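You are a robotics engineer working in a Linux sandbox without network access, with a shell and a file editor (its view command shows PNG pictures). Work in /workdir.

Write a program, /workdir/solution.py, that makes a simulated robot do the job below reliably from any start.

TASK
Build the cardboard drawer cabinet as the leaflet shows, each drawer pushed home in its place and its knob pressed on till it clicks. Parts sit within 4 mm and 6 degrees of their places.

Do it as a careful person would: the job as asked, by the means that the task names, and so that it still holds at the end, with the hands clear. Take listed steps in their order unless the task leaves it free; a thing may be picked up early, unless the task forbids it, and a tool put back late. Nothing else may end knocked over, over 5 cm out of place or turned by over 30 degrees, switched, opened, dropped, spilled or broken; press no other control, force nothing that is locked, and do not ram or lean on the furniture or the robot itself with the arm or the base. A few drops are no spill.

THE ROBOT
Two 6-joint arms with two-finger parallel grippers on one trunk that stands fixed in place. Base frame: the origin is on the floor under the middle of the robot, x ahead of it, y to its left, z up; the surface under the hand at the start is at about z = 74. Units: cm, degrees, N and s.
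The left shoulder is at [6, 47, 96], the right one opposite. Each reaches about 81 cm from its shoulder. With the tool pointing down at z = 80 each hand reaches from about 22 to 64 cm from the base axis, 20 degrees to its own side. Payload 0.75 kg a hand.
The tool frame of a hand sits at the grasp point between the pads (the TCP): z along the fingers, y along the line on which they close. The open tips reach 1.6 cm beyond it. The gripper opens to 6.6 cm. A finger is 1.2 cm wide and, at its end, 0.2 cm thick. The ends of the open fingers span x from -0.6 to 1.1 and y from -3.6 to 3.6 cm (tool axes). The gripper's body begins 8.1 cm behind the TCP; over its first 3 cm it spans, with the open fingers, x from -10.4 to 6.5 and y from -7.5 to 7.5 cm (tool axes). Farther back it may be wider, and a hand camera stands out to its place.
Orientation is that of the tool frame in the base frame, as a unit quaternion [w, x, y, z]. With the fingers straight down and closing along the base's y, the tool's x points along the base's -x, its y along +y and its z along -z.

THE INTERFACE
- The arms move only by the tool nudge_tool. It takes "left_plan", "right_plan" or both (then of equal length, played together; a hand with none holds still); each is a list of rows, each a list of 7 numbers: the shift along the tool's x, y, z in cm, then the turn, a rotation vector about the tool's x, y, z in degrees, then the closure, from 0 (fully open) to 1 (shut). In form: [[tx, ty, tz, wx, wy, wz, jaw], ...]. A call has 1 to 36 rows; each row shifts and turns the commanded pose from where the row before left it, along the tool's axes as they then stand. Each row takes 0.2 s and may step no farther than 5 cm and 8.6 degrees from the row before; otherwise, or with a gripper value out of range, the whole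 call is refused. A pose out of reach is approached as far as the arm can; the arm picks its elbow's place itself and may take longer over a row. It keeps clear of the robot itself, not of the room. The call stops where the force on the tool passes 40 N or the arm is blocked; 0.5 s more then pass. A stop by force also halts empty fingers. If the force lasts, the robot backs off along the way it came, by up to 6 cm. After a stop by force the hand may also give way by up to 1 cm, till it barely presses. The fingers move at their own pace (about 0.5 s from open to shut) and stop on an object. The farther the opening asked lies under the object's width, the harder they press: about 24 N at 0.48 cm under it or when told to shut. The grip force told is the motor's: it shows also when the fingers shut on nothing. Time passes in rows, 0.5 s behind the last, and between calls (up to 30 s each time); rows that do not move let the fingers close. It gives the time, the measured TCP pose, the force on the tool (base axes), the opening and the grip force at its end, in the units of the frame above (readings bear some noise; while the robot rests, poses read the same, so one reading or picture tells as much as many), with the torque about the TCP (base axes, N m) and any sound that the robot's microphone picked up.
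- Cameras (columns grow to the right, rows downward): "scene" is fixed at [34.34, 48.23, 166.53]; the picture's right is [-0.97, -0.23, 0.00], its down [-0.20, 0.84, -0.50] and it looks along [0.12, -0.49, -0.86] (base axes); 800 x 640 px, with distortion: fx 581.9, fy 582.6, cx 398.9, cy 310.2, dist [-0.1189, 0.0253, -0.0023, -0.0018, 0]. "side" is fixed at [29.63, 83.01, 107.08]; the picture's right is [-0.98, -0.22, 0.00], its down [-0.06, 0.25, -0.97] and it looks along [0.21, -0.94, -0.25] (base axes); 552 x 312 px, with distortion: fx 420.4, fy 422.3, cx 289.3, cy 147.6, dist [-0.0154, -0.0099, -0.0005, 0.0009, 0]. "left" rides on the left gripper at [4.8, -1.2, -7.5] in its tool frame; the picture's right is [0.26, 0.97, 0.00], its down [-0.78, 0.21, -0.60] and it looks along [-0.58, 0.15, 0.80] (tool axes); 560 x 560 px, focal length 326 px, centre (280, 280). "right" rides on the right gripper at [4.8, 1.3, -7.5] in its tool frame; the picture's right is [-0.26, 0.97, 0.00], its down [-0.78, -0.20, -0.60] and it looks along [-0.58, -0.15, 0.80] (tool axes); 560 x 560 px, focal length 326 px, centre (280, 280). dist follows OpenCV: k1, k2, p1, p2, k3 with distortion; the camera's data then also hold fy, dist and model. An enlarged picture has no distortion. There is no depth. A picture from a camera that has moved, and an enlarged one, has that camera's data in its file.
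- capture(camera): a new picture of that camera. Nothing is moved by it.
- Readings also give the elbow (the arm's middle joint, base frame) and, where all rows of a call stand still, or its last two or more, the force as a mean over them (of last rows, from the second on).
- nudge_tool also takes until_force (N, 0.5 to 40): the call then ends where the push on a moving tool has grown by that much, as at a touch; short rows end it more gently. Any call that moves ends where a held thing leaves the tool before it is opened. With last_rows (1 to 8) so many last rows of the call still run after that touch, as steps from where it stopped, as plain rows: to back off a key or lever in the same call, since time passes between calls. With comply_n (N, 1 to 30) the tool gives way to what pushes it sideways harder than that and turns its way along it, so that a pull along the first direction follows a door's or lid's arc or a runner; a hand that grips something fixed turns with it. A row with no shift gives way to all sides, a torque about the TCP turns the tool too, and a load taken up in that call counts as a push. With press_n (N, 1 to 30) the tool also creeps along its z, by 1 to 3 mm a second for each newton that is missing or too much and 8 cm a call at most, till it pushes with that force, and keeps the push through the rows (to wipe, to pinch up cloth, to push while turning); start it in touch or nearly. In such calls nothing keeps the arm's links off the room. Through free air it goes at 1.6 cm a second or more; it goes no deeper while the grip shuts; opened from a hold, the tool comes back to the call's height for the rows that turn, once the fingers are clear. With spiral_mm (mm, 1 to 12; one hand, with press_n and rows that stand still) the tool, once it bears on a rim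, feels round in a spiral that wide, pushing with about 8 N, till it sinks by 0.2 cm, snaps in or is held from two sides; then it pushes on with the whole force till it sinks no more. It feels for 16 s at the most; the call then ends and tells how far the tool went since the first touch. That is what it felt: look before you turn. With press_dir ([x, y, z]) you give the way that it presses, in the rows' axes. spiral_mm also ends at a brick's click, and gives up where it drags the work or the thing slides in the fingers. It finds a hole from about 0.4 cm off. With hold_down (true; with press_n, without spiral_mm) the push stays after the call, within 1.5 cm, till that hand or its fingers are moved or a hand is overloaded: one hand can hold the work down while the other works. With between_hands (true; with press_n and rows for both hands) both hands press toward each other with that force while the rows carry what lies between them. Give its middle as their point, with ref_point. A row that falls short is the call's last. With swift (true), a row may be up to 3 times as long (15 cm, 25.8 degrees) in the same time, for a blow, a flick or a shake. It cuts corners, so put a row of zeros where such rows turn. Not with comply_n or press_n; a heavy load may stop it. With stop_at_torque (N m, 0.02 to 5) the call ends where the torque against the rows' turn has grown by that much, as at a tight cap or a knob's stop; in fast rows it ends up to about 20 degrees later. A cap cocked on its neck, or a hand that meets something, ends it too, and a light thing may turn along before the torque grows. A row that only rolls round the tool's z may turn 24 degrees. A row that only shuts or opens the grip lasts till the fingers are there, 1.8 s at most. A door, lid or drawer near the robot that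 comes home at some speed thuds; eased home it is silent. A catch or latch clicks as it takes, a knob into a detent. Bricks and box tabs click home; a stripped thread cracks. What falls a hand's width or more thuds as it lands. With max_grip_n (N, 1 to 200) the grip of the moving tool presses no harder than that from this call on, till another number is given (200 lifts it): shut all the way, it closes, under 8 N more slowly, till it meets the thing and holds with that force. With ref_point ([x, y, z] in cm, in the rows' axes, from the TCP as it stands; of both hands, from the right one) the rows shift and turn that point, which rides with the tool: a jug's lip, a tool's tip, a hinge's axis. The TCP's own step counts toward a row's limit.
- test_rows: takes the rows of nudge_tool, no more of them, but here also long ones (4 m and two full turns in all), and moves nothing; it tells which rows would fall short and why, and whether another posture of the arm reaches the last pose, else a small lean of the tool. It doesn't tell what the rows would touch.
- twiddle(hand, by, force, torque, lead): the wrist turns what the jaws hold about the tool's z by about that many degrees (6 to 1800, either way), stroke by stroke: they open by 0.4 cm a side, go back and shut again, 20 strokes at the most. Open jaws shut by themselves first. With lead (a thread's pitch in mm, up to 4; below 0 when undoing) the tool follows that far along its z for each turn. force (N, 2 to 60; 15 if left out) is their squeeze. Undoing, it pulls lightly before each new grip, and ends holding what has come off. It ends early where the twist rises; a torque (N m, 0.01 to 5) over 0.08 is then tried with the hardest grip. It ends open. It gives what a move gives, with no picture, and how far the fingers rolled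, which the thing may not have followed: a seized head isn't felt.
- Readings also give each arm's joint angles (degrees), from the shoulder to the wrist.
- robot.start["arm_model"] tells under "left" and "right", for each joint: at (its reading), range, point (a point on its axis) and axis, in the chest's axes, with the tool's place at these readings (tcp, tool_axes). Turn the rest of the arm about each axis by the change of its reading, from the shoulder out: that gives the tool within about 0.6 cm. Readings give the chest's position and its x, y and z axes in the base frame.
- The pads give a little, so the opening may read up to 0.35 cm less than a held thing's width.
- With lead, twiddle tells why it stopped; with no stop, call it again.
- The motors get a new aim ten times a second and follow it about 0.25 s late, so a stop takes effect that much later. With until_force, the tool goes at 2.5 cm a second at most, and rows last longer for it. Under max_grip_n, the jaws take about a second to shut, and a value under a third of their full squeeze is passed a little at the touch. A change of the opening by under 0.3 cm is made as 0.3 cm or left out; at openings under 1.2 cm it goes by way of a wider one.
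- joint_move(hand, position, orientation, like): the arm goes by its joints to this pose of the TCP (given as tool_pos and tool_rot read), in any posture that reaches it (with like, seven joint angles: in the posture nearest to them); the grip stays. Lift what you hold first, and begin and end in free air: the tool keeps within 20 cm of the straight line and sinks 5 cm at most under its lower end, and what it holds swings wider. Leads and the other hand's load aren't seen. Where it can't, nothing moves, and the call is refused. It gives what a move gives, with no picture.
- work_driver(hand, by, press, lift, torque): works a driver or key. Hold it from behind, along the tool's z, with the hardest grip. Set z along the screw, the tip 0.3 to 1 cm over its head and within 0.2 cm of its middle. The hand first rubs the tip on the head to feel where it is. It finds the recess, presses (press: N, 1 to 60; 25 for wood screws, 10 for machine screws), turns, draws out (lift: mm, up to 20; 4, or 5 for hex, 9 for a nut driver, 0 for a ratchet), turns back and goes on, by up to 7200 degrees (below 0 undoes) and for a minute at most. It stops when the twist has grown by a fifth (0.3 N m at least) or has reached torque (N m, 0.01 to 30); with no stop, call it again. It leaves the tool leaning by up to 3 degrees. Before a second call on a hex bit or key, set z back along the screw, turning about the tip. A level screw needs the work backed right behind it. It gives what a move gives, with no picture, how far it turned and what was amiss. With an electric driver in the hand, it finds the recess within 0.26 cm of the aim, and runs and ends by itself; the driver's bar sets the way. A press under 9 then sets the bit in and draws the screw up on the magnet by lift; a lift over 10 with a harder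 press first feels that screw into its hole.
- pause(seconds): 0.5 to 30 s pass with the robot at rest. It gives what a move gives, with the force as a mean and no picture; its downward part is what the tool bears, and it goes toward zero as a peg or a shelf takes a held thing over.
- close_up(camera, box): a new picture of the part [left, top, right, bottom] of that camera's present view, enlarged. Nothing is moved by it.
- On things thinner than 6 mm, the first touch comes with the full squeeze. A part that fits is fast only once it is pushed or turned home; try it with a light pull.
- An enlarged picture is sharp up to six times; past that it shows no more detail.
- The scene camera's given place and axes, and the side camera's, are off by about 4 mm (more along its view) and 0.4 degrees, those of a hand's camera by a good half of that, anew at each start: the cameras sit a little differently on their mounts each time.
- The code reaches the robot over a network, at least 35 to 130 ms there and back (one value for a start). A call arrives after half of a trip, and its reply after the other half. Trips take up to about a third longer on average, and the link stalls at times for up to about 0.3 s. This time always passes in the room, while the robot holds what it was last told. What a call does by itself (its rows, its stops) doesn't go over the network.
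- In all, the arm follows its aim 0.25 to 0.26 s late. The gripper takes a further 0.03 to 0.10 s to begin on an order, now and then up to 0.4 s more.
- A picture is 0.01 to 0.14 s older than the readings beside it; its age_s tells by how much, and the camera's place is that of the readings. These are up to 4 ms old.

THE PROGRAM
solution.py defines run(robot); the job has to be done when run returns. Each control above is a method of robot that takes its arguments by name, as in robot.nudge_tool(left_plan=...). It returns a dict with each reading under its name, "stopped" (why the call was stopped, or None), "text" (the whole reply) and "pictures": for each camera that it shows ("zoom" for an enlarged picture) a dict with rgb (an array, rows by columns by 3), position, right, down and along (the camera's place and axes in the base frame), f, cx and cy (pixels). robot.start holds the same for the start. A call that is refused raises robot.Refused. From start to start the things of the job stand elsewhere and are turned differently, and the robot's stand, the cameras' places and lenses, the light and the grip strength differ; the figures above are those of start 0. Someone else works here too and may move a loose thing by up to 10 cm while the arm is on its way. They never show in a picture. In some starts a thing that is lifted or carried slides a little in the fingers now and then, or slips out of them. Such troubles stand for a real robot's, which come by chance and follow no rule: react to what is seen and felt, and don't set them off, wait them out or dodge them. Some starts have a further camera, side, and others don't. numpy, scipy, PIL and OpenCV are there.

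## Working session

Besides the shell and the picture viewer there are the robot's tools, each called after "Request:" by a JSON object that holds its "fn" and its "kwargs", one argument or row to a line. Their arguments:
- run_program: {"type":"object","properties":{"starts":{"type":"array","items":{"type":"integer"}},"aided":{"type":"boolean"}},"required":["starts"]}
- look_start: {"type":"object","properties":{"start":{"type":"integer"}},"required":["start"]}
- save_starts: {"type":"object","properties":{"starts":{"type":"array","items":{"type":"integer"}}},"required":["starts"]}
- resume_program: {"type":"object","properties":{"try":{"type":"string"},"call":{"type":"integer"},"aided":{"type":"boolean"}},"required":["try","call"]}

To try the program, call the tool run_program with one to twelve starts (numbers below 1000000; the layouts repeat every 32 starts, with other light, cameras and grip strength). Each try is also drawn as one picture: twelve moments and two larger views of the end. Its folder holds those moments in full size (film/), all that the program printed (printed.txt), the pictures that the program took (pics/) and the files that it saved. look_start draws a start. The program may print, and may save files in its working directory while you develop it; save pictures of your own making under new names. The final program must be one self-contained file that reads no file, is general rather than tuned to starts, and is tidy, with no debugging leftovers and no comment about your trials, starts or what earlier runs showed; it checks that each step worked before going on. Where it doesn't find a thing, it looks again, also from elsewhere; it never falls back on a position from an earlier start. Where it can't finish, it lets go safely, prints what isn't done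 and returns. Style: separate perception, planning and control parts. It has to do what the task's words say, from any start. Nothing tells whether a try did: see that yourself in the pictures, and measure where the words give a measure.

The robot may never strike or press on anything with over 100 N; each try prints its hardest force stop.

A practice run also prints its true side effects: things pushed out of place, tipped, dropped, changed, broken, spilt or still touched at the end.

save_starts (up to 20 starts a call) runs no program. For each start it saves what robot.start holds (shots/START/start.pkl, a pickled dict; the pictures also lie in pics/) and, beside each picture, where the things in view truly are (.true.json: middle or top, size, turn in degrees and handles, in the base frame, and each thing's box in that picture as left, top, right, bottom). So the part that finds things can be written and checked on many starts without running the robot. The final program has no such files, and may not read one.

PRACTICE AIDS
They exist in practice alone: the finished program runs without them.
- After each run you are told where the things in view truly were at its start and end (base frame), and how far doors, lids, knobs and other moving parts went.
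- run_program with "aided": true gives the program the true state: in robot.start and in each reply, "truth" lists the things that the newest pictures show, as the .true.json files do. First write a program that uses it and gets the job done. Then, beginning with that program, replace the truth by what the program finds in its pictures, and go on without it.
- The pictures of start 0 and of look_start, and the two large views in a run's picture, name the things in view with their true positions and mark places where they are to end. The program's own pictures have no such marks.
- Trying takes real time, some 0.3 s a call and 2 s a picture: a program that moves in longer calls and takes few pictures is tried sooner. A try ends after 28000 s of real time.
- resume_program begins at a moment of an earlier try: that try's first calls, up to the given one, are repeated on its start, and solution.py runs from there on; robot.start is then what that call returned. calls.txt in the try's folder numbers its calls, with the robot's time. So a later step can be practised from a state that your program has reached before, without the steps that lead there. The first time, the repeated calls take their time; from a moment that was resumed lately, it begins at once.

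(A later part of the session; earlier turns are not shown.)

```bash
cd /workdir; cat src/d_belief.py src/e_search.py src/e2_eyes.py
```

```text
from c_edges import *  # dev

# =============================================================================
# Perception, part 2: one Kalman filter for the robot's errors and all poses
# =============================================================================


def spread(shifts, degrees):
    """A covariance of steps from standard deviations in cm and degrees (one number or three each)."""
    return np.diag(np.concatenate([np.broadcast_to(shifts, 3), np.broadcast_to(degrees, 3) * DEG]) ** 2)


def carried(covariance, T):
    """A covariance of steps along the axes of A, as one along the axes of A @ T."""
    return step_map(T) @ covariance @ step_map(T).T


class Belief:
    """The joint covariance of small corrections to all members; each member has six."""

    def __init__(self):
        self.members, self.covariance = [], np.zeros((0, 0))

    def enrol(self, member):
        self.members.append(member)
        self.covariance = np.pad(self.covariance, (0, 6))
        return slice(len(self.covariance) - 6, len(self.covariance))

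    def restart(self, columns, covariance):
        self.fade(columns, 0.0, covariance)

    def fade(self, columns, kept, added):
        self.covariance[columns] *= kept
        self.covariance[:, columns] *= kept
        self.covariance[columns, columns] += added

    def relative(self, observer, target):
        """The target's pose in the observer's axes, and how the corrections step it."""
        (A, slopes_a), (B, slopes_b) = observer.locate(), target.locate()
        T = inverse(A) @ B
        return T, slopes_b - step_map(T) @ slopes_a

    def doubt(self, slopes):
        return slopes @ self.covariance @ slopes.T

    def fuse(self, slopes, information, pull):
        """Takes in evidence on a step (its information and its pull at zero); surprising evidence counts less."""
        doubt = self.doubt(slopes)
        surprise = pull @ np.linalg.pinv(information + information @ doubt @ information, 1e-9, hermitian=True) @ pull
        weight = min(1.0, 16 / max(surprise, 1e-9)) ** 2
        gain = self.covariance @ slopes.T @ np.linalg.inv(np.eye(6) + weight * information @ doubt) * weight
        self.covariance -= gain @ information @ slopes @ self.covariance
        self.covariance = (self.covariance + self.covariance.T) / 2
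        for member, step in zip(self.members, (gain @ pull).reshape(-1, 6)):
            member.correct(step)
        return surprise


class Node:
    """Something with an uncertain pose in the axes of its parent (None for the base frame)."""

    def __init__(self, belief, parent, local, covariance):
        self.belief, self.columns = belief, belief.enrol(self)
        self.reset(parent, local, covariance)

    def reset(self, parent, local, covariance):
        self.parent, self.local = parent, local
        self.belief.restart(self.columns, covariance)

    def loosen(self, covariance):
        self.belief.fade(self.columns, 1.0, covariance)

    def correct(self, step):
        self.local = moved(self.local, step)

    def locate(self):
        slopes = np.zeros((6, len(self.belief.covariance)))
        slopes[:, self.columns] = np.eye(6)
        if self.parent is None:
            return self.local, slopes
        T, above = self.parent.locate()
        return T @ self.local, slopes + step_map(self.local) @ above

    @property
    def pose(self):
        return self.local if self.parent is None else self.parent.pose @ self.local


class Linkage:
    """Where an arm's joints put its tool, given that each of them reads wrong by an unknown angle."""

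    def __init__(self, belief, arm):
        self.belief, self.arm, self.columns = belief, arm, belief.enrol(self)
        self.offsets = np.zeros(6)
        belief.restart(self.columns, np.diag(np.array([0.9, 0.6, 0.6, 1.8, 1.0, 3.5]) ** 2) * DEG**2)

    def correct(self, step):
        self.offsets = self.offsets + step

    def locate(self):
        slopes = np.zeros((6, len(self.belief.covariance)))
        slopes[:, self.columns] = self.arm.kinematics.jacobian(self.arm.q + self.offsets)
        return self.pose, slopes

    @property
    def pose(self):
        return self.arm.kinematics.tool(self.arm.q + self.offsets)


class Hand(Node):
    """The true tool frame. Beyond the joints' offsets it wanders a little as the arm moves."""

    WANDER = spread(0.07, 0.2)

    def __init__(self, belief, arm):
        super().__init__(belief, Linkage(belief, arm), np.eye(4), self.WANDER)
        self.arm, self.side, self.last = arm, arm.side, arm.q
        self.load, self.grasp = None, None

    def catch_up(self):
        travel, self.last = np.abs(self.arm.q - self.last).sum(), self.arm.q
        kept = math.exp(-travel / (90 * DEG))
        self.local = blend(np.eye(4), self.local, kept)
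        self.belief.fade(self.columns, kept, (1 - kept**2) * self.WANDER)
        self.belief.fade(self.parent.columns, 1.0, np.eye(6) * min(travel, 2.0) * (0.015 * DEG) ** 2)

    @property
    def angles(self):
        return self.arm.q + self.parent.offsets

    def reading_for(self, T, like):
        """What the joints have to read for the true tool to be at T."""
        return self.arm.kinematics.nearest(T @ inverse(self.local), like + self.parent.offsets) - self.parent.offsets

    def bodies(self):
        return self.arm.kinematics.bodies(self.angles, self.arm.opening)


class Thing(Node):
    """A part of the kit. It lies loose (no parent), is held (a hand) or is built in (the plinth)."""

    def __init__(self, belief, kind, T, covariance):
        super().__init__(belief, None, T, covariance)
        self.kind, self.shape, self.place = kind, kind.shape, None

    @property
    def middle(self):
        return apply(self.pose, self.shape.middle)

    @property
    def loose(self):
        return self.parent is None


def resting_doubt(kind, T, sideways, yaw, height=0.05, tilt=0.3):
    """The covariance for a part that rests at T."""
    level = pose(apply(T, kind.shape.middle))
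    return carried(spread((sideways, sideways, height), (tilt, tilt, yaw)), inverse(level) @ T)


class World:
    """All that is believed: hands, cameras, parts and the table."""

    def __init__(self, arms, start):
        self.belief = Belief()
        self.hands = {side: Hand(self.belief, arm) for side, arm in arms.items()}
        self.cameras, self.mounts, self.lenses = {}, {}, {}
        for name, picture in start["pictures"].items():
            view = self.lenses[name] = View(picture, name)
            if name in self.hands:
                self.mounts[name] = inverse(arms[name].read) @ view.given
                self.cameras[name] = Node(self.belief, self.hands[name], self.mounts[name], spread((0.17, 0.17, 0.25), 0.3))
            else:
                self.cameras[name] = Node(self.belief, None, view.given, spread((0.45, 0.45, 0.9), 0.45))
        self.things, self.plinth, self.table = [], None, None

    def add(self, kind, T, covariance):
        self.things.append(Thing(self.belief, kind, T, covariance))
        if kind is PLINTH:
            self.plinth = self.things[-1]
        return self.things[-1]

    def built(self):
        return [thing for thing in self.things if thing.place is not None]

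    def rebuild(self):
        """Makes the plinth's shape that of the cabinet as far as it stands."""
        self.plinth.shape = Shape(PLINTH.shape.solids + [solid.placed(thing.local) for thing in self.built() for solid in thing.shape.solids])

    def obstacles(self, without=()):
        """Each part's own shape and pose."""
        return [(thing.kind.shape, thing.pose) for thing in self.things if thing not in without]
from d_belief import *  # dev

# =============================================================================
# Perception, part 3: the bare table
# =============================================================================


def is_teal(tones):
    return (tones[..., 1] < -0.17) & (tones[..., 1] > -0.95) & (tones[..., 2] < 0.12) & (tones[..., 2] > -0.5) & (tones[..., 2] < -0.1 - 0.15 * tones[..., 1] + 0.1)


class Table:
    """A map of where the table's top is known to be bare."""

    CELL, CORNER, SIZE = 0.5, np.array([10.0, -80.0]), (140, 300)

    def __init__(self):
        self.cells = np.moveaxis(np.indices(self.SIZE), 0, -1) * self.CELL + self.CORNER
        self.bare = np.zeros(self.SIZE, bool)
        self.right = -60.0

    def take(self, view, camera):
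        """Marks what the view shows of the table's own colour."""
        points = apply(inverse(camera), np.pad(self.cells, ((0, 0), (0, 0), (0, 1)), constant_values=TABLE_TOP))
        pixels = view.project(points).astype(np.float32)
        seen = is_teal(cv2.remap(view.level(0), pixels, None, cv2.INTER_LINEAR)) & view.inside(pixels) & (points[..., 2] > 5)
        self.bare |= ndimage.binary_opening(seen, iterations=2)
        self.right = min(self.right, self.cells[0, self.bare.sum(0) > 20, 1].min(initial=0))

    def index(self, points):
        return tuple(np.clip(np.rint((points[..., :2] - self.CORNER) / self.CELL).astype(int), 0, np.array(self.SIZE) - 1).T)

    def is_bare(self, points):
        return self.bare[self.index(points)]

    def footprint(self, shape, T):
        mask = np.zeros(self.SIZE, np.uint8)
        cv2.fillConvexPoly(mask, cv2.convexHull(np.column_stack(self.index(apply(T, shape.vertices))[::-1]).astype(np.int32)), 1)
        return mask > 0

    def room_at(self, obstacles):
        """For each cell how far it is from anything but bare table."""
        free = self.bare.copy()
        for shape, T in obstacles:
            free &= ~self.footprint(shape, T)
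        return ndimage.distance_transform_edt(free) * self.CELL

    def free_spots(self, obstacles, radius):
        room = self.room_at(obstacles)
        good = (room > radius) & (self.cells[..., 0] < 62) & (np.abs(self.cells[..., 1]) < 55)
        spots = []
        for spot in self.cells[good][np.argsort(-room[good], kind="stable")]:
            if all(np.linalg.norm(spot - other) > 6 for other in spots):
                spots.append(spot)
        return spots[:14]


def white_balance(view):
    """Gains that give the lit table its usual colour."""
    rgb = view.rgb[::3, ::3].reshape(-1, 3).astype(np.float32)
    tones = tone(rgb)
    table = rgb[(tones[:, 1] < -0.2) & (tones[:, 1] > -1.0) & (np.abs(tones[:, 2] + 0.2) < 0.35) & (rgb[:, 1] > 40)]
    if len(table) < 300:
        return np.ones(3)
    lit = table[table[:, 1] >= np.median(table[:, 1])]
    return np.clip(np.array(TEAL) / np.median(lit, axis=0), 0.5, 2.0)


def likeness(seen, paint):
    """From 0 to 1, how well tones agree with a paint's tone in any light or shade."""
    miss = np.linalg.norm(seen[..., 1:] - paint[..., 1:], axis=-1) / (0.13 + 0.24 * np.linalg.norm(paint[..., 1:], axis=-1))
    brighter = seen[..., 0] - paint[..., 0]
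    return np.exp(-0.5 * (miss**2 + (np.maximum(brighter - 0.3, 0) / 0.15) ** 2 + (np.minimum(brighter + 1.1, 0) / 0.3) ** 2))


def in_the_way(shape, T, bodies):
    """Those of the bodies (camera axes) that may show in front of, behind or beside the shape."""
    def cone(shape, T):
        middle = apply(T, shape.middle)
        return unit(middle), math.asin(shape.radius / np.linalg.norm(middle)) if shape.radius < np.linalg.norm(middle) else math.pi

    axis, width = cone(shape, T)
    cones = [cone(*body) for body in bodies]
    return [body for body, (other, angle) in zip(bodies, cones) if math.acos(np.clip(axis @ other, -1, 1)) < width + angle + 0.03]


def colour_agreement(view, shape, T, blockers):
    """How well the picture has the shape's paints where the shape would show; each paint that shows counts alike."""
    corners = view.project(apply(T, shape.vertices))
    low, high = corners.min(0).clip(0, view.size - 1), corners.max(0).clip(0, view.size - 1)
    pixels = np.stack(np.meshgrid(*np.linspace(low, high, 32).T), axis=-1).reshape(-1, 2)
    rays, back = view.rays(pixels), inverse(T)
    reach, plane = shape.cast(back[:3, 3], rays @ back[:3, :3].T)
    shows = np.flatnonzero(np.isfinite(reach))
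    shows = shows[~hidden(rays[shows] * reach[shows, None], blockers)]
    if len(shows) < 8:
        return 0.5
    paints = shape.tones[plane[shows]]
    agreement = likeness(view.level(0)[tuple(pixels[shows].astype(int).T[::-1])], paints)
    _, group, sizes = np.unique(paints[:, 1], return_inverse=True, return_counts=True)
    return float(np.average(agreement, weights=1 / np.sqrt(sizes[group])))
from e_search import *  # dev

# =============================================================================
# Perception, part 4: taking pictures and updating the belief from them
# =============================================================================

GOOD_SUPPORT, GOOD_COLOUR = 0.3, 0.45


@dataclass
class Sight:
    """What one picture says of a thing: whether enough of it is in view, whether it is there, and the fit."""

    in_view: bool
    found: bool
    fit: Fit
    colour: float = 0.0


class Eyes:
    def __init__(self, robot, world):
        self.robot, self.world = robot, world
        self.gains = {name: white_balance(view) for name, view in world.lenses.items()}
        self.fixed = [name for name in world.cameras if name not in world.hands]

    def shoot(self, camera, points=None, margin=2.0):
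        """A new view from the camera; with points, enlarged round them. None if they are out of its sight."""
        world = self.world
        if points is None:
            picture = self.robot.capture(camera=camera)["pictures"][camera]
        else:
            lens, seen = world.lenses[camera], apply(inverse(world.cameras[camera].pose), points)
            pixels = lens.project_distorted(seen)
            if np.mean(lens.inside(pixels) & (seen[:, 2] > 2)) < 0.3:
                return None
            low, high = pixels.min(0).clip(0, lens.size), pixels.max(0).clip(0, lens.size)
            half = lens.size / 2 * np.clip(((high - low + 2 * margin * lens.f / seen[:, 2].mean()) / lens.size).max(), 1 / 6, 1)
            middle = np.clip((low + high) / 2, half, lens.size - half)
            box = [int(v) for v in (*np.ceil(middle - half), *np.floor(middle + half))]
            picture = self.robot.close_up(camera=camera, box=box)["pictures"]["zoom"]
        view = View(picture, camera, self.gains[camera])
        if camera in world.hands:
            world.hands[camera].arm.note(view.given @ inverse(world.mounts[camera]))
        for hand in world.hands.values():
            hand.catch_up()
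        return self.restamp(view)

    def restamp(self, view):
        """Gives a view that was just taken the camera's and the arms' poses as they are now believed."""
        view.pose = self.world.cameras[view.camera].pose
        view.arms = [body for hand in self.world.hands.values() for body in hand.bodies()[: 1 if hand.side == view.camera else 4]]
        return view

    def blockers(self, view, thing):
        """All else that may hide the thing, in the camera's axes."""
        world = self.world
        whole = thing is None or (thing is not world.plinth and thing.place is None)
        others = [other for other in world.things if other is not thing]
        if whole or thing is world.plinth:
            bodies = [(other.shape, other.pose) for other in others if other.place is None]
        else:
            bodies = [(other.kind.shape, other.pose) for other in others]
        back = inverse(view.pose)
        return [(shape, back @ T) for shape, T in bodies + view.arms]

    def sight(self, view, thing, extra=None):
        """Fits the thing near where it is believed to be, without changing the belief."""
        belief = self.world.belief
        T, slopes = belief.relative(self.world.cameras[view.camera], thing)
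        doubt = belief.doubt(slopes) + carried(spread(0.06, 0.3), pose(-thing.shape.middle)) + (0 if extra is None else extra)
        blockers = in_the_way(thing.shape, T, self.blockers(self.restamp(view), thing))
        fit = fit_shape(view, thing.shape, T, doubt, blockers)
        if fit.count < 20:
            return Sight(False, False, fit)
        colour = colour_agreement(view, thing.shape, fit.pose, blockers)
        return Sight(True, fit.support > GOOD_SUPPORT and colour > GOOD_COLOUR, fit, colour)

    def accept(self, view, node, fit, middle, floor=1.0):
        belief = self.world.belief
        T, slopes = belief.relative(self.world.cameras[view.camera], node)
        noise = floor**2 * carried(spread(0.025, 0.12), pose(-middle))
        soften = np.linalg.inv(np.eye(6) + fit.information @ noise)
        surprise = belief.fuse(slopes, soften @ fit.information, soften @ (fit.pull + fit.information @ step_between(T, fit.pose)))
        self.restamp(view)
        return surprise

    def check(self, view, thing):
        """Updates the belief if the thing shows where it should."""
        sight = self.sight(view, thing)
        if sight.found:
            self.accept(view, thing, sight.fit, thing.shape.middle)
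        return sight

    def check_fingers(self, view):
        """Learns from the open fingers how the hand's camera sits."""
        hand = self.world.hands[view.camera]
        T, slopes = self.world.belief.relative(self.world.cameras[view.camera], hand)
        fit = fit_shape(view, Shape(finger_tips(hand.arm.opening)), T, self.world.belief.doubt(slopes) + spread(0.03, 0.1))
        if fit.support > 0.35:
            self.accept(view, hand, fit, FINGERTIP, 2.0)
```

```bash
cd /workdir; cat src/g_planner.py
```

```text
from e2_eyes import *  # dev

# =============================================================================
# Planning, part 1: free space, postures and paths
# Joint angles here are the true ones.
# =============================================================================

PLATFORM_FRONT, PLATFORM_TOP, FARTHEST = 16.5, 83.5, 78.0
TRAVEL_MARGIN = 2.0


class Room:
    """What an arm has to keep clear of: shapes, the table, the robot's own stand and the room's wall."""

    def __init__(self, obstacles, table, floor=TRAY_TOP):
        self.obstacles = [(shape, inverse(T), apply(T, shape.middle)) for shape, T in obstacles]
        self.table, self.floor = table, floor

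    def clearance(self, balls):
        """For each set of balls its least distance from everything, as far as the travel margin."""
        centres, radii = balls[..., :3].reshape(-1, 3), balls[..., 3].ravel()
        free = np.full(len(radii), TRAVEL_MARGIN)
        if self.table is not None:
            x, y, z = centres.T
            fixed = [z - self.floor, y - self.table.right, FARTHEST - x, np.maximum(x - PLATFORM_FRONT, z - PLATFORM_TOP)]
            free = np.minimum(free, np.min(fixed, axis=0) - radii)
        low, high = centres.min(0), centres.max(0)
        for shape, back, middle in self.obstacles:
            if np.linalg.norm(middle - middle.clip(low, high)) < shape.radius + radii.max() + TRAVEL_MARGIN:
                local = apply(back, centres)
                near = np.flatnonzero(np.maximum(local - shape.high, shape.low - local).max(1) - radii < free)
                if len(near):
                    free[near] = np.minimum(free[near], shape.clearance(local[near]) - radii[near])
        return free.reshape(balls.shape[:-1]).min(-1)


def placed_balls(poses, balls):
    centres = np.einsum("mij,nj->mni", poses[:, :3, :3], balls[:, :3]) + poses[:, None, :3, 3]
    return np.concatenate([centres, np.broadcast_to(balls[:, 3:], (*centres.shape[:2], 1))], axis=2)


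def arm_balls(hand, angles, opening, load=()):
    """For each posture the balls round the hand, the forearm and the load's points (tool axes)."""
    poses, joints, _ = hand.arm.kinematics.chain(np.atleast_2d(angles))
    own = np.vstack([hand_balls(hand.side, round(opening, 1)), np.pad(np.reshape(load, (-1, 3)), ((0, 0), (0, 1)))])
    forearm = joints[:, 2, None] + np.linspace(0, 0.85, 6)[:, None] * (joints[:, 3] - joints[:, 2])[:, None]
    return np.concatenate([placed_balls(poses, own), np.pad(forearm, ((0, 0), (0, 0), (0, 1)), constant_values=3.8)], axis=1)


def swept_balls(side, poses, opening):
    """The hand's balls along straight lines between tool poses of one orientation."""
    places = np.concatenate([np.linspace(a, b, 2 + int(np.linalg.norm(b - a) / 0.8)) for a, b in itertools.pairwise(poses[:, :3, 3])])
    steps = np.repeat(poses[:1], len(places), axis=0)
    steps[:, :3, 3] = places
    return placed_balls(steps, hand_balls(side, round(opening, 1)))


def strain(hand, angles):
    """How awkward postures are: near a joint's end, with a straight wrist or with much roll; inf where impossible."""
    reading = angles - hand.parent.offsets
    slack = np.minimum(reading - JOINT_LOW, JOINT_HIGH - reading) / DEG
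    cost = (np.maximum(1 - slack / 18, 0) ** 2).sum(-1) + np.maximum(2 - np.abs(reading[..., 4]) / (11 * DEG), 0) ** 2
    cost += 0.4 * (reading[..., 3] / (90 * DEG)) ** 2 + 0.1 * (reading[..., 5] / (90 * DEG)) ** 2 + 0.2 * (reading[..., 4] < 0)
    return np.where(np.nan_to_num(slack.min(-1), nan=-1) > 0, cost, np.inf)


def postures(hand, poses):
    """For ways of a few tool poses each (..., k, 4, 4): the angles at each pose, and the way's strain."""
    angles = np.stack([hand.arm.kinematics.solve(poses, flipped) for flipped in (False, True)])
    jumps = np.nan_to_num(np.abs(np.diff(angles, axis=-2))).max((-1, -2), initial=0) > 60 * DEG
    costs = np.where(jumps, np.inf, strain(hand, angles).max(-1))
    return np.where((costs[0] <= costs[1])[..., None, None], angles[0], angles[1]), costs.min(0)


def find_path(hand, room, start, goal, opening, load=()):
    """Postures after the start that lead to the goal on straight joint moves; None if there is no such path."""
    kinematics = hand.arm.kinematics
    ends = kinematics.tool([start, goal])[:, :3, 3]
    at_ends = room.clearance(arm_balls(hand, [start, goal], opening, load))

    def passable(a, b):
        angles = np.linspace(a, b, 2 + int((np.abs(b - a) * [55, 55, 45, 20, 25, 12]).sum() / 1.6))
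        away = np.linalg.norm(kinematics.tool(angles)[:, None, :3, 3] - ends, axis=2)
        needed = np.minimum(TRAVEL_MARGIN - 0.1, (at_ends - 0.12 + 0.15 * away).min(1))
        return np.all(room.clearance(arm_balls(hand, angles, opening, load)) >= needed)

    if passable(start, goal):
        return [goal]
    rng = np.random.default_rng(0)
    nodes = [start, goal]
    for q in (start, goal):
        T = kinematics.tool(q)
        ways_out = [lifted(T, (0, 0, h)) for h in (3, 7, 12, 18)] + [lifted(T @ shift(z=-d), (0, 0, h)) for d in (4, 9) for h in (0, 6)]
        nodes += [kinematics.nearest(W, q) for W in ways_out] + [q - a * DEG * np.eye(6)[1] for a in (8, 20, 35)]
    for scatter in (0.4, 1.0, 2.0):
        share = rng.uniform(size=(30, 1))
        drawn = start + share * (goal - start) + scatter * DEG * (rng.normal(size=(30, 6)) * [20, 14, 16, 14, 20, 25] - [0, 22, 0, 0, 0, 0])
        extra = [q for q in nodes[2:] + list(drawn) if np.all((q > JOINT_LOW) & (q < JOINT_HIGH))]
        nodes = nodes[:2] + [q for q in extra if room.clearance(arm_balls(hand, q, opening, load))[0] > min(at_ends.min(), 1.0)]
        lengths = np.linalg.norm((np.array(nodes)[:, None] - nodes) * [1, 1, 0.8, 0.4, 0.5, 0.3], axis=2) + 0.05
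        checked = set()
        for _ in range(150):
            before = csgraph.dijkstra(lengths, indices=0, return_predecessors=True)[1]
            if before[1] < 0:
                break
            chain = [1]
            while chain[0] != 0:
                chain.insert(0, before[chain[0]])
            for edge in itertools.pairwise(chain):
                if edge not in checked and not passable(nodes[edge[0]], nodes[edge[1]]):
                    lengths[edge] = lengths[edge[::-1]] = 0
                    break
                checked.add(edge)
            else:
                return [nodes[i] for i in chain[1:]]
    return None


# =============================================================================
# Planning, part 2: which hand takes a part how, and by which route it gets to its place
# =============================================================================

HOVER, HANDOVER_COST, REGRASP_COST = 5.0, 4.0, 6.0


@dataclass(eq=False)
class Stroke:
    """A hand's straight way to a grasp on a part that is at a pose, with the joint angles at the way's points."""

    hand: Hand
    grasp: Grasp
    part: np.ndarray
    angles: np.ndarray
    cost: float
    entry: list = None
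    lift: float = 0.0


@dataclass(eq=False)
class Step:
    """One move of a route: "pick", "hand over" (with the giver's stroke first), "put down" or "fit"."""

    action: str
    strokes: list

    @property
    def cost(self):
        return sum(stroke.cost for stroke in self.strokes)


def tightness(clearance):
    return math.inf if clearance < 0.05 else 2.0 * max(1 - clearance / 0.7, 0) ** 2


def lift_for(kind, T, obstacles):
    """How far a part has to go straight up to be clear of its neighbours."""
    points = apply(T, kind.points)
    tops = [points[:, 2].min() + 2.0]
    for shape, other in obstacles:
        corners = apply(other, shape.vertices)
        if np.linalg.norm(points[:, None, :2] - corners[::1 + len(corners) // 40, :2], axis=2).min() < 4.5:
            tops.append(corners[:, 2].max())
    return min(max(tops) - points[:, 2].min() + 1.5, 7.5)


def picks(hand, kind, T, obstacles, table, grasps=None):
    """The strokes by which the hand can take up a part that rests at T, the least strained first."""
    grasps = grasps or kind.grasps
    lift = lift_for(kind, T, obstacles)
    at = T @ np.array([grasp.pose for grasp in grasps])
    ways = np.stack([at @ shift(z=-HOVER), at, shift(z=lift) @ at], axis=1)
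    angles, costs = postures(hand, ways)
    costs += [grasp.cost for grasp in grasps]
    floor = min(apply(T, kind.shape.vertices)[:, 2].min(), TRAY_TOP) - 0.1
    room, own = Room(obstacles, table, floor), Room([(kind.shape, T)], None)
    for i in np.argsort(costs)[: np.isfinite(costs).sum()]:
        if placed_balls(at[i : i + 1], hand_balls(hand.side, 1.0))[0, :, 2].min() < floor:
            continue
        coming, going = swept_balls(hand.side, ways[i, :2], grasps[i].opening), swept_balls(hand.side, ways[i, 1:], grasps[i].width)
        clearance = room.clearance(np.concatenate([coming, going])).min()
        if clearance > 0.05 and own.clearance(coming).min() > -0.07 and room.clearance(arm_balls(hand, angles[i], 1.0)[:, -6:]).min() > 0:
            yield Stroke(hand, grasps[i], T, angles[i], costs[i] + tightness(clearance), lift=lift)


def fittings(hand, place, base, obstacles, table, grasps=None):
    """The strokes by which the hand can bring a part into its place on a plinth at base, the least strained first."""
    kind = place.kind
    options = list(itertools.product(range(len(place.entries)), kind.symmetries if grasps else kind.symmetries[:1], grasps or kind.grasps))
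    at = np.array([place.pose @ S @ grasp.pose for _, S, grasp in options])
    shifts = np.array([[pose(point) for point in entry] for entry in place.entries])[[n for n, _, _ in options]]
    ways = base @ shifts @ at[:, None]
    ways = np.concatenate([ways, ways[:, -1:] @ shift(z=-HOVER)], axis=1)
    angles, costs = postures(hand, ways)
    costs += [grasp.cost + 0.7 * n for n, _, grasp in options]
    room = Room(obstacles, table, TRAY_TOP - 0.2)
    for i in np.argsort(costs)[: np.isfinite(costs).sum()]:
        n, S, grasp = options[i]
        clearance = room.clearance(swept_balls(hand.side, ways[i, -2:], grasp.opening)).min()
        if clearance > 0.05:
            clearance = min(clearance, room.clearance(swept_balls(hand.side, ways[i, :-1], grasp.width)).min())
        if clearance > 0.05 and room.clearance(arm_balls(hand, angles[i], 1.0)[:, -6:]).min() > 0:
            for S, twin in [(S, grasp)] if grasps else kind.twins[grasp]:
                yield Stroke(hand, twin, place.pose @ S, angles[i], costs[i] + tightness(clearance), entry=place.entries[n])


@functools.cache
def turns_in_air():
    ups = [v for v in itertools.product((-1, 0, 1), repeat=3) if any(v)]
    tipped = [inverse(frame((0, 0, 0), up, np.cross(up, (0.3, 0.5, 0.8)))) for up in ups]
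    return np.array([turn(Z, yaw) @ T for T in tipped for yaw in range(0, 360, 24)])


@functools.lru_cache(maxsize=4000)
def link_costs(kind, grasp):
    """Rough costs of getting from a grasp to each of the kind's grasps: in the air, and by way of the table."""
    relative = inverse(grasp.pose) @ kind.grasp_poses
    apart = np.degrees(np.arccos(relative[:, 2, 2].clip(-1, 1)))
    in_air = np.where(apart > 50, HANDOVER_COST + ((apart - 115) / 70) ** 2, np.inf)
    giver = Room([(hand_shape(round(opening, 1)), np.eye(4)) for opening in (grasp.width, grasp.opening)] + [(CAMERA_SHAPE, np.eye(4))], None)
    for opening in {other.opening for other in kind.grasps}:
        same = np.flatnonzero(np.isfinite(in_air) & [other.opening == opening for other in kind.grasps])
        if len(same):
            clearances = giver.clearance(placed_balls(relative[same], hand_balls("right", round(opening - 0.7, 1))))
            in_air[same] += [tightness(c / 2) for c in clearances]
    by_table = np.full(len(relative), np.inf)
    for rest in kind.rests:
        first, second = np.degrees(np.arccos(-(rest @ grasp.pose)[2, 2].clip(-1, 1))), np.degrees(np.arccos(-(rest @ kind.grasp_poses)[:, 2, 2].clip(-1, 1)))
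        if first < 76 and is_steady(kind, rest):
            by_table = np.minimum(by_table, np.where(second < 76, REGRASP_COST + (first / 50) ** 2 + (second / 50) ** 2, np.inf))
    return in_air + kind.grasp_costs, by_table + kind.grasp_costs


def is_steady(kind, rest):
    """Whether a part can be left like that: not a panel on its edge, and not the back where it can't be pinched."""
    return kind is not BACK and (kind is not WALL or abs(rest[2, 0]) > 0.9)


class Planner:
    def __init__(self, world):
        self.world = world
        self.hands = list(world.hands.values())

    def other(self, hand):
        return self.hands[1 - self.hands.index(hand)]

    def path(self, hand, goal, opening=None):
        """A path from where the hand is, with what it holds, past everything else."""
        other = self.other(hand)
        room = Room(self.world.obstacles([hand.load]) + other.bodies(), self.world.table)
        load = () if hand.load is None else apply(hand.load.local, hand.load.kind.points)
        return find_path(hand, room, hand.angles, goal, hand.arm.opening if opening is None else opening, load)

    def parking(self, hand):
        """A posture that leaves the table to the other arm and to the cameras."""
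        outward = 1 if hand.side == "left" else -1
        return np.array([10 * outward + 15 * (outward < 0), -38, 116, 0, 82, 0]) * DEG

    def viewpoint(self, hand, target, distance, azimuths=range(0, 360, 30), elevations=(50, 65, 80), hidden_by=()):
        """A free posture from which the hand's camera sees the target above the fingers; None if there is none."""
        eyes = [direction(a) * math.cos(e * DEG) + Z * math.sin(e * DEG) for a in azimuths for e in elevations]
        eyes = [eye for eye in eyes if not any(np.isfinite(shape.cast(apply(inverse(T), target), eye[None] @ T[:3, :3])[0][0]) for shape, T in hidden_by)]
        if not eyes:
            return None
        cameras = [frame(target + distance * eye, -eye, -Z + 0.01 * X) @ turn(Z, roll) @ turn(X, -17) for eye in eyes for roll in range(0, 360, 20)]
        angles, costs = postures(hand, (np.array(cameras) @ inverse(self.world.mounts[hand.side]))[:, None])
        costs += 0.3 * np.nan_to_num(np.abs(angles[:, 0] - hand.angles).max(1))
        room = Room(self.world.obstacles([hand.load]), self.world.table)
        load = () if hand.load is None else apply(hand.load.local, hand.load.kind.points)
        for i in np.argsort(costs)[: min(np.isfinite(costs).sum(), 150)]:
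            if room.clearance(arm_balls(hand, angles[i], FULL_OPENING, load))[0] > TRAVEL_MARGIN - 0.1:
                return angles[i, 0]
        return None

    def handover(self, kind, giver, given, taker, taken, obstacles):
        """The best meeting of both hands in the air, or None."""
        table = self.world.table
        spots = [(x, y, z) for x in (36, 44, 52) for y in (-6, 6) for z in (93, 101)]
        parts = np.concatenate([pose(spot) @ turns_in_air() @ pose(-kind.shape.middle) for spot in spots])
        costs = np.array([0.04 * (z - 93) + 0.5 * (not table.is_bare(np.array([[x, y]]))[0]) for x, y, z in spots]).repeat(len(turns_in_air()))
        sides = []
        for hand, grasp in ((giver, given), (taker, taken)):
            wrists = (parts @ grasp.pose @ shift(z=-HAND_LENGTH))[:, :3, 3]
            costs = costs + np.where((np.linalg.norm(wrists - hand.arm.kinematics.shoulder, axis=1) < 60) & (wrists[:, 2] > 88), 0, np.inf)
        parts, costs = parts[np.isfinite(costs)], costs[np.isfinite(costs)]
        for hand, grasp in ((giver, given), (taker, taken)):
            at = parts @ grasp.pose
            ways = np.stack([at @ shift(z=-HOVER - 1), at], axis=1)
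            angles, strains = postures(hand, ways)
            sides.append((hand, grasp, angles, ways, strains))
            costs = costs + strains
        room = Room(obstacles, table)
        for i in np.argsort(costs)[: min(np.isfinite(costs).sum(), 12)]:
            clearances = []
            for (hand, grasp, angles, ways, _), (other, held, across, _, _) in (sides, sides[::-1]):
                facing = Room(other.arm.kinematics.bodies(across[i, 1], held.width), None)
                load = apply(inverse(grasp.pose), kind.points)
                clearances.append(room.clearance(arm_balls(hand, angles[i], grasp.opening, load)).min() - 1.2)
                clearances.append(facing.clearance(swept_balls(hand.side, ways[i], grasp.opening)).min())
                clearances.append(facing.clearance(arm_balls(hand, angles[i], grasp.width)).min())
            if min(clearances) > 0.1:
                return Step("hand over", [Stroke(hand, grasp, parts[i], angles[i], costs[i] / 2) for hand, grasp, angles, _, _ in sides])
        return None

    def put_down(self, kind, giver, given, taker, taken, obstacles):
        """The best way to leave the part on a free piece of the table for the next grasp, or None."""
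        table = self.world.table
        reach = np.linalg.norm(kind.shape.high - kind.shape.low) / 2
        rests = [rest for rest in kind.rests if is_steady(kind, rest) and max((rest @ grasp.pose)[2, 2] for grasp in (given, taken)) < -0.2]
        parts = np.array([flat_pose(x, y, TABLE_TOP, yaw) @ rest for x, y in table.free_spots(obstacles, 0.75 * reach + 1) for yaw in range(0, 360, 20) for rest in rests])
        if len(parts) == 0:
            return None
        costs = sum(postures(hand, (parts @ grasp.pose)[:, None])[1] for hand, grasp in ((giver, given), (taker, taken)))
        for i in np.argsort(costs)[: min(np.isfinite(costs).sum(), 12)]:
            strokes = [next(picks(hand, kind, parts[i], obstacles, table, [grasp]), None) for hand, grasp in ((giver, given), (taker, taken))]
            if None not in strokes:
                return Step("put down", strokes)
        return None

    def route(self, thing, goals, shunned=()):
        """The cheapest steps from where the part is to the end of one of the strokes that goals(hand, grasps) gives."""
        kind, table, obstacles = thing.kind, self.world.table, self.world.obstacles([thing])
        ends = {(stroke.hand, stroke.grasp): stroke for hand in self.hands for stroke in reversed(list(goals(hand, None)))}
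        queue, order, done = [], itertools.count(), set()
        beyond = HANDOVER_COST + min((stroke.cost for stroke in ends.values()), default=math.inf)

        def push(cost, hold, steps, link=None):
            ahead = 0 if hold is None else min(ends[hold].cost - hold[1].cost if hold in ends else math.inf, beyond)
            if cost + ahead < math.inf and hold not in done:
                heapq.heappush(queue, (cost + ahead, next(order), cost, hold, steps, link))

        if thing.loose:
            for hand in self.hands:
                for stroke in picks(hand, kind, thing.pose, obstacles, table):
                    push(stroke.cost + 3.0 * shunned.count(stroke.grasp), (hand, stroke.grasp), [Step("pick", [stroke])])
        else:
            hold = (thing.parent, replace(thing.parent.grasp, pose=inverse(thing.local)))
            ends.update({hold: stroke for stroke in itertools.islice(goals(hold[0], [hold[1]]), 1)})
            push(0.0, hold, [])
        trials = 0
        while queue and trials < 250:
            _, _, cost, hold, steps, link = heapq.heappop(queue)
            if hold is None:
                return steps
            if hold in done:
                continue
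            if link is not None:
                trials += 1
                step = link[0](kind, *link[1], *hold, obstacles)
                if step is not None:
                    push(cost + 0.3 * step.cost, hold, steps + [step])
                continue
            done.add(hold)
            if hold in ends:
                push(cost + ends[hold].cost - hold[1].cost, None, steps + [Step("fit", [ends[hold]])])
            if len(steps) < 4:
                in_air, by_table = link_costs(kind, hold[1])
                for i in np.flatnonzero(np.isfinite(in_air)) if kind is not PLINTH else ():
                    push(cost + in_air[i], (self.other(hold[0]), kind.grasps[i]), steps, (self.handover, hold))
                for i, hand in itertools.product(np.flatnonzero(np.isfinite(by_table)), self.hands):
                    push(cost + by_table[i], (hand, kind.grasps[i]), steps, (self.put_down, hold))
        return None

    def route_to_place(self, thing, place, shunned=()):
        obstacles, base = self.world.obstacles([thing]), self.world.plinth.pose
        return self.route(thing, lambda hand, grasps: fittings(hand, place, base, obstacles, self.world.table, grasps), shunned)

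    def route_to_rest(self, thing, T, shunned=()):
        obstacles = self.world.obstacles([thing])
        return self.route(thing, lambda hand, grasps: picks(hand, thing.kind, T, obstacles, self.world.table, grasps), shunned)
```

```bash
cd /workdir; cat src/h_control.py src/i_motion.py dev/hooks.py dev/fake.py
```

```text
from g_planner import *  # dev

# =============================================================================
# Control, part 1: driving one arm along joint paths
# =============================================================================

ROW_SHIFT, ROW_TURN, ROW_JOINT = 4.4, 7.6 * DEG, 11 * DEG


def read_pose(reply, side):
    w, x, y, z = reply[side + "_tool_rot"]
    return pose(reply[side + "_tool_pos"], Rotation.from_quat([x, y, z, w]).as_matrix())


class Friction:
    """Learns for each joint how far its command has to lead it: a bias, plus a gap in the direction of travel."""

    def __init__(self):
        self.state = np.array([[0, -0.3, 0.1, 0, -0.2, 0], [0.1, 0.7, 0.4, 0.2, 0.25, 0.35]]).T * DEG
        self.doubt = np.array([np.diag([0.3, 0.12]) ** 2 * DEG**2] * 6)

    def lead(self, sense):
        return self.state[:, 0] + sense * self.state[:, 1]

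    def travel(self, angle):
        self.doubt[:, 0, 0] += min(0.012 * angle, 0.4 * DEG) ** 2 + (0.02 * DEG) ** 2
        self.doubt[:, 1, 1] += min(0.002 * angle, 0.05 * DEG) ** 2

    def learn(self, joint, sense, lead):
        h = np.array([1, sense])
        gain = self.doubt[joint] @ h / (h @ self.doubt[joint] @ h + (0.03 * DEG) ** 2)
        self.state[joint] += gain * (lead - h @ self.state[joint])
        self.state[joint, 1] = np.clip(self.state[joint, 1], 0.02 * DEG, 1.1 * DEG)
        self.doubt[joint] -= np.outer(gain, h @ self.doubt[joint])


class Arm:
    """One arm. Joint angles here are those that the motors read."""

    def __init__(self, robot, side):
        self.robot, self.side = robot, side
        self.kinematics = Kinematics(side, robot.start)
        self.friction = Friction()
        self.closure = 0.0
        self.take(robot.start)
        self.rebase()

    def take(self, reply):
        self.read = read_pose(reply, self.side)
        self.q = self.kinematics.refine(self.kinematics.from_reading(reply[self.side + "_joint angles"]), self.read, reply[self.side + "_elbow"])
        self.opening = reply[self.side + "_opening"]
        self.force = np.array(reply[self.side + "_ft_force"])

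    def note(self, read):
        """Takes in a newer reading of the tool's pose alone."""
        self.read, self.q = read, self.kinematics.refine(self.q, read, None)

    def rebase(self):
        self.command, self.sense = self.q.copy(), np.zeros(6)
        self.aim = self.read

    def send(self, poses, **options):
        """Commands the poses, one a row; returns the last reply."""
        for first in range(0, len(poses), 36):
            rows = []
            for T in poses[first : first + 36]:
                step, self.aim = step_between(self.aim, T), T
                rows.append([*map(float, step[:3]), *map(float, step[3:] / DEG), float(self.closure)])
            reply = self.robot.nudge_tool(**{self.side + "_plan": rows}, **options)
            self.take(reply)
            if reply["stopped"]:
                self.rebase()
                break
        return reply

    def timed(self, path, pace):
        """Points on a joint path, one a row, that start and end gently; pace is the share of the top speed."""
        fine = [path[:1]] + [np.linspace(a, b, 2 + int(np.abs(b - a).max() / DEG))[1:] for a, b in zip(path, path[1:])]
        fine = np.concatenate(fine)
        poses = self.kinematics.tool(fine)
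        steps = step_between(poses[:-1], poses[1:])
        effort = np.max([np.linalg.norm(steps[:, :3], axis=1) / ROW_SHIFT, np.linalg.norm(steps[:, 3:], axis=1) / ROW_TURN, np.abs(np.diff(fine, axis=0)).max(1) / ROW_JOINT], axis=0)
        clock = np.concatenate([[0], np.cumsum(effort / pace + 1e-9)])
        speeds = np.ones(1)
        while speeds.sum() < clock[-1]:
            rows = np.arange(len(speeds) + 1)
            speeds = np.minimum(1, 0.4 * (1 + np.minimum(rows, rows[::-1])))
        marks = np.cumsum(speeds) / speeds.sum() * clock[-1]
        return np.column_stack([np.interp(marks, clock, joint) for joint in fine.T])

    def follow(self, path, pace=1.0, free=True, rest=1, **options):
        """Goes through the joint angles of the path. In free air the arm's lag teaches the friction model."""
        before = self.q
        points = self.timed(np.array([before, *path]), 0.9 * pace)
        self.friction.travel(np.abs(points[-1] - before).sum())
        commands, last = [], before
        for q in points:
            self.sense = np.clip(self.sense + (q - last) / (0.015 * DEG), -1, 1)
            commands.append(q + self.friction.lead(self.sense))
            last = q
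        commands, self.command = self.split([self.command, *commands]), commands[-1]
        reply = self.send(list(self.kinematics.tool(commands + commands[-1:] * rest)), **options)
        if free and not reply["stopped"]:
            for joint in np.flatnonzero(np.abs(self.sense) == 1):
                stuck = abs(self.q[joint] - before[joint]) < 0.25 * abs(last[joint] - before[joint])
                self.friction.learn(joint, self.sense[joint], self.command[joint] - self.q[joint] + stuck * self.sense[joint] * 0.08 * DEG)
        return reply

    def split(self, commands):
        """The commands after the first, with more put between those that are too far apart for a row."""
        rows = []
        for a, b in zip(commands, commands[1:]):
            distance, angle = gap_between(*self.kinematics.tool([a, b]))
            rows += list(np.linspace(a, b, 2 + int(max(distance / 4.8, angle / 8.3)))[1:])
        return rows

    def settle(self, q, point=(0, 0, 0), within=0.06, tries=4):
        """Corrects the joints until the point (tool axes) and what lies near it are where q puts them."""
        for attempt in range(tries + 1):
            slopes = step_map(shift(*point)) @ self.kinematics.jacobian(q) * np.array([1, 1, 1, 6, 6, 6])[:, None]
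            miss = np.linalg.norm(slopes @ (q - self.q))
            if miss < within or attempt == tries:
                break
            matters = np.linalg.norm(slopes, axis=0) * np.abs(q - self.q) > 0.35 * within
            if self.follow([np.where(matters, q, self.q)], rest=1)["stopped"]:
                break
        return miss

    def grip(self, opening, **options):
        self.closure = float(np.clip(1 - opening / FULL_OPENING, 0, 1))
        return self.send([self.aim], **options)
from h_control import *  # dev

# =============================================================================
# Control, part 2: moving the true hands
# =============================================================================


class Setback(Exception):
    """A step did not go as meant; it may be tried again."""


class Motion:
    def __init__(self, world, planner):
        self.world, self.planner = world, planner

    def watch(self, hand, reply):
        hand.catch_up()
        if reply["stopped"]:
            raise Setback(f"the {hand.side} arm was stopped: {reply['stopped']}")
        return reply

    def go(self, hand, angles, opening=None, pace=1.0):
        """Takes the hand to a posture on a free path, with the other arm moved away if it is in the way."""
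        other = self.planner.other(hand)
        widest = max(hand.arm.opening, opening or 0)
        there = Room(other.bodies(), None).clearance(arm_balls(hand, angles, widest))[0]
        if there < 1.5 and other.load is None:
            self.park(other)
        for attempt in range(3):
            path = self.planner.path(hand, angles, widest)
            if path is None and attempt == 0 and other.load is None:
                self.park(other)
                continue
            if path is None:
                break
            if opening is not None:
                hand.arm.closure = 1 - opening / FULL_OPENING
            self.watch(hand, hand.arm.follow([q - hand.parent.offsets for q in path], pace))
            if np.abs(hand.angles - angles).max() < 5 * DEG:
                return
            hand.arm.rebase()
        raise Setback(f"the {hand.side} arm finds no way")

    def park(self, hand):
        angles = self.planner.parking(hand)
        if np.abs(hand.angles - angles).max() > 6 * DEG:
            path = self.planner.path(hand, angles)
            if path is None:
                raise Setback(f"the {hand.side} arm finds no way out")
            self.watch(hand, hand.arm.follow([q - hand.parent.offsets for q in path]))

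    def readings_along(self, hand, poses):
        path, last = [hand.arm.q], hand.pose
        for T in poses:
            distance, angle = gap_between(last, T)
            for share in np.linspace(0, 1, 2 + int(max(distance, angle / 3)))[1:]:
                path.append(hand.reading_for(blend(last, T, share), path[-1]))
            last = T
        if not np.all(np.isfinite(path)):
            raise Setback(f"a pose is out of the {hand.side} arm's reach")
        return path[1:]

    def glide(self, hand, *poses, pace=0.4, free=True, **options):
        """Moves the hand on straight lines through the poses."""
        reply = hand.arm.follow(self.readings_along(hand, poses), pace, free, **options)
        return reply if "until_force" in options else self.watch(hand, reply)

    def grip(self, hand, opening, **options):
        return self.watch(hand, hand.arm.grip(opening, **options))
"""development only: logging and overlays"""
import sys,pickle,time,os
sys.path.insert(0,'/workdir/src'); sys.path.insert(0,'/workdir/dev')
import numpy as np, cv2
np.set_printoptions(linewidth=200,suppress=True,precision=2)
LOG=open('log.txt','a')
def log(*a): print(*a,file=LOG,flush=True)
def overlay(M,view,items,name,scale=1.3):
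    im=np.clip(view.rgb*view.gains,0,255)[:,:,::-1]; im=(255*(im/255.)**.7).astype(np.uint8)
    scale=scale if view.size[0]<700 else 1
    im=cv2.resize(im,None,fx=scale,fy=scale,interpolation=cv2.INTER_CUBIC)
    for k,(sh,T,bl,col) in enumerate(items):
        o=M.outline_of(view,sh,T,bl,count=1500,spacing=5/scale)
        for p in (o.pixels+.5)*scale-.5: cv2.circle(im,(int(p[0]*16),int(p[1]*16)),12,col,-1,cv2.LINE_AA,4)
    cv2.imwrite(name,im,[cv2.IMWRITE_JPEG_QUALITY,88])
def install(M,robot):
    os.makedirs('o',exist_ok=True); S={'n':0,'truth':robot.start.get('truth'),'t':0}
    shoot,sight,accept,send=M.Eyes.shoot,M.Eyes.sight,M.Eyes.accept,M.Arm.send
    for nm in ('capture','close_up'):
        def wrap(f):
            def g(**k):
                r=f(**k); S['truth']=r.get('truth'); S['pic']=list(r['pictures'].values())[0]; return r
            return g
        setattr(robot,nm,wrap(getattr(robot,nm)))
    def shoot2(self,camera,*a,**k):
        v=shoot(self,camera,*a,**k)
        if v is not None: S['n']+=1; v.n=S['n']; v.items=[]; v.truth=S['truth']; v.pic=S['pic']
        return v
    def sight2(self,view,thing,*a,**k):
        T0,sl=self.world.belief.relative(self.world.cameras[view.camera],thing); D=self.world.belief.doubt(sl)
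        t=time.time(); s=sight(self,view,thing,*a,**k); d=M.step_between(T0@M.pose(thing.shape.middle),s.fit.pose@M.pose(thing.shape.middle))
        name=thing.place.name if thing.place else thing.kind.name
        log('  #%d %s %s%s sup %.2f n %d col %.2f'%(view.n,view.camera,name,'(held)' if isinstance(thing.parent,M.Hand) else '',s.fit.support,s.fit.count,s.colour),'ok' if s.found else 'NO' if s.in_view else '--',d[:3],(d[3:]/M.DEG).round(1),'%.1fs'%(time.time()-t))
        if s.in_view:
            bl=M.in_the_way(thing.shape,T0,self.blockers(view,thing))
            view.items.append((thing.shape,s.fit.pose,bl,(255,0,255) if s.found else (0,0,255)))
            overlay(M,view,view.items,'o/%03d.jpg'%view.n)
            if S.get('keep'): pickle.dump(dict(pic=view.pic,camera=view.camera,gains=view.gains,pose=view.pose,solids=[x.__dict__ for x in thing.shape.solids],T=T0,D=D,bl=[([x.__dict__ for x in b.solids],T) for b,T in bl],name=name),open('o/%03d_%s.pkl'%(view.n,name.replace(' ','_')),'wb'))
        return s
    def accept2(self,*a,**k):
        s=accept(self,*a,**k)
        if s>16: log('     surprise %.0f'%s)
        return s
    def send2(self,poses,**k):
        r=send(self,poses,**k); S['t']=r['time_s']; S['calls']=S.get('calls',0)+1
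        extra=[l for l in r['text'].split('\n') if l and not l.startswith(('time_s','left_','right_','left joints','right joints','chest'))]
        if r['stopped'] or extra: log('   t=%.0f'%r['time_s'],self.side,'STOP' if r['stopped'] else '',r['stopped'] or '',' | '.join(extra)[:300])
        return r
    M.Eyes.shoot,M.Eyes.sight,M.Eyes.accept,M.Arm.send=shoot2,sight2,accept2,send2
    return S
"""offline world from truth"""
import sys,pickle,json,time
sys.path.insert(0,'/workdir/src')
from h_control import *
np.set_printoptions(linewidth=200,suppress=True,precision=2)
class FakeRobot:
    def __init__(s,start): s.start=start
def truth_pose(t):
    n=t['name']; T=flat_pose(*t['centre'],t['yaw'])
    if 'plinth' in n: return PLINTH,T@shift(z=-1.7)
    if 'wall' in n: return WALL,T
    if 'back' in n: return BACK,T@turn(Z,90)
    if 'deck' in n: return DECK,T@shift(0,-DECK_SHIFT,-.5)
    if 'roof' in n: return ROOF,T@shift(z=-1)
    k=DRAWERS[n.split()[1]]
    if t['tilt']>45: return k,flat_pose(*t['centre'][:2],t['foot_top_z'][0],t['yaw'])@k.rests[1]
    return k,T@shift(z=3.8)@turn(X,-90)
def world_of(s):
    st=pickle.load(open(f'/workdir/shots/{s}/start.pkl','rb')); tr=json.load(open(f'/workdir/shots/{s}/pics/000_scene.true.json'))['things']
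    r=FakeRobot(st); arms={h:Arm(r,h) for h in('left','right')}; w=World(arms,st)
    for t in tr: w.add(*truth_pose(t),spread(.1,1))
    w.table=Table()
    for c in st['pictures']: w.table.take(View(st['pictures'][c],c),w.cameras[c].pose)
    return w,st
def describe(route):
    if route is None: return 'NONE'
    def g(s):
        T=s.hand.arm.kinematics.tool(s.angles[1]); return '%s w%.2f tilt%d c%.1f%s'%(s.hand.side[0],s.grasp.width,np.degrees(np.arccos(-T[2,2])),s.cost,'F' if s.angles[1,4]<0 else '')
    return ' | '.join(st.action+' '+','.join(g(s) for s in st.strokes)+(str(apply(st.strokes[0].part,[0,0,0]).round()) if st.action in('hand over','put down') else '') for st in route)
if __name__=='__main__':
    w,st=world_of(int(sys.argv[1])); P=Planner(w); S=flat_pose(41,-7.5,74,230+90)
    w.table.bare[30:110,130:170]=True
    for y in (-24,-30,-36,-42,-48): w.add(KNOB,shift(30,y,74.6),spread(.1,1))
    t=time.time(); print('plinth',describe(P.route_to_rest(w.plinth,S)),'%.1fs'%(time.time()-t)); w.plinth.local=S
    for pl in LEAFLET:
        th=[x for x in w.things if x.kind is pl.kind and x.loose][-1]
        t=time.time(); r=P.route_to_place(th,pl); print(pl.name,describe(r),'%.1fs'%(time.time()-t))
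        th.reset(w.plinth,pl.pose,spread(.1,1)); th.place=pl
```

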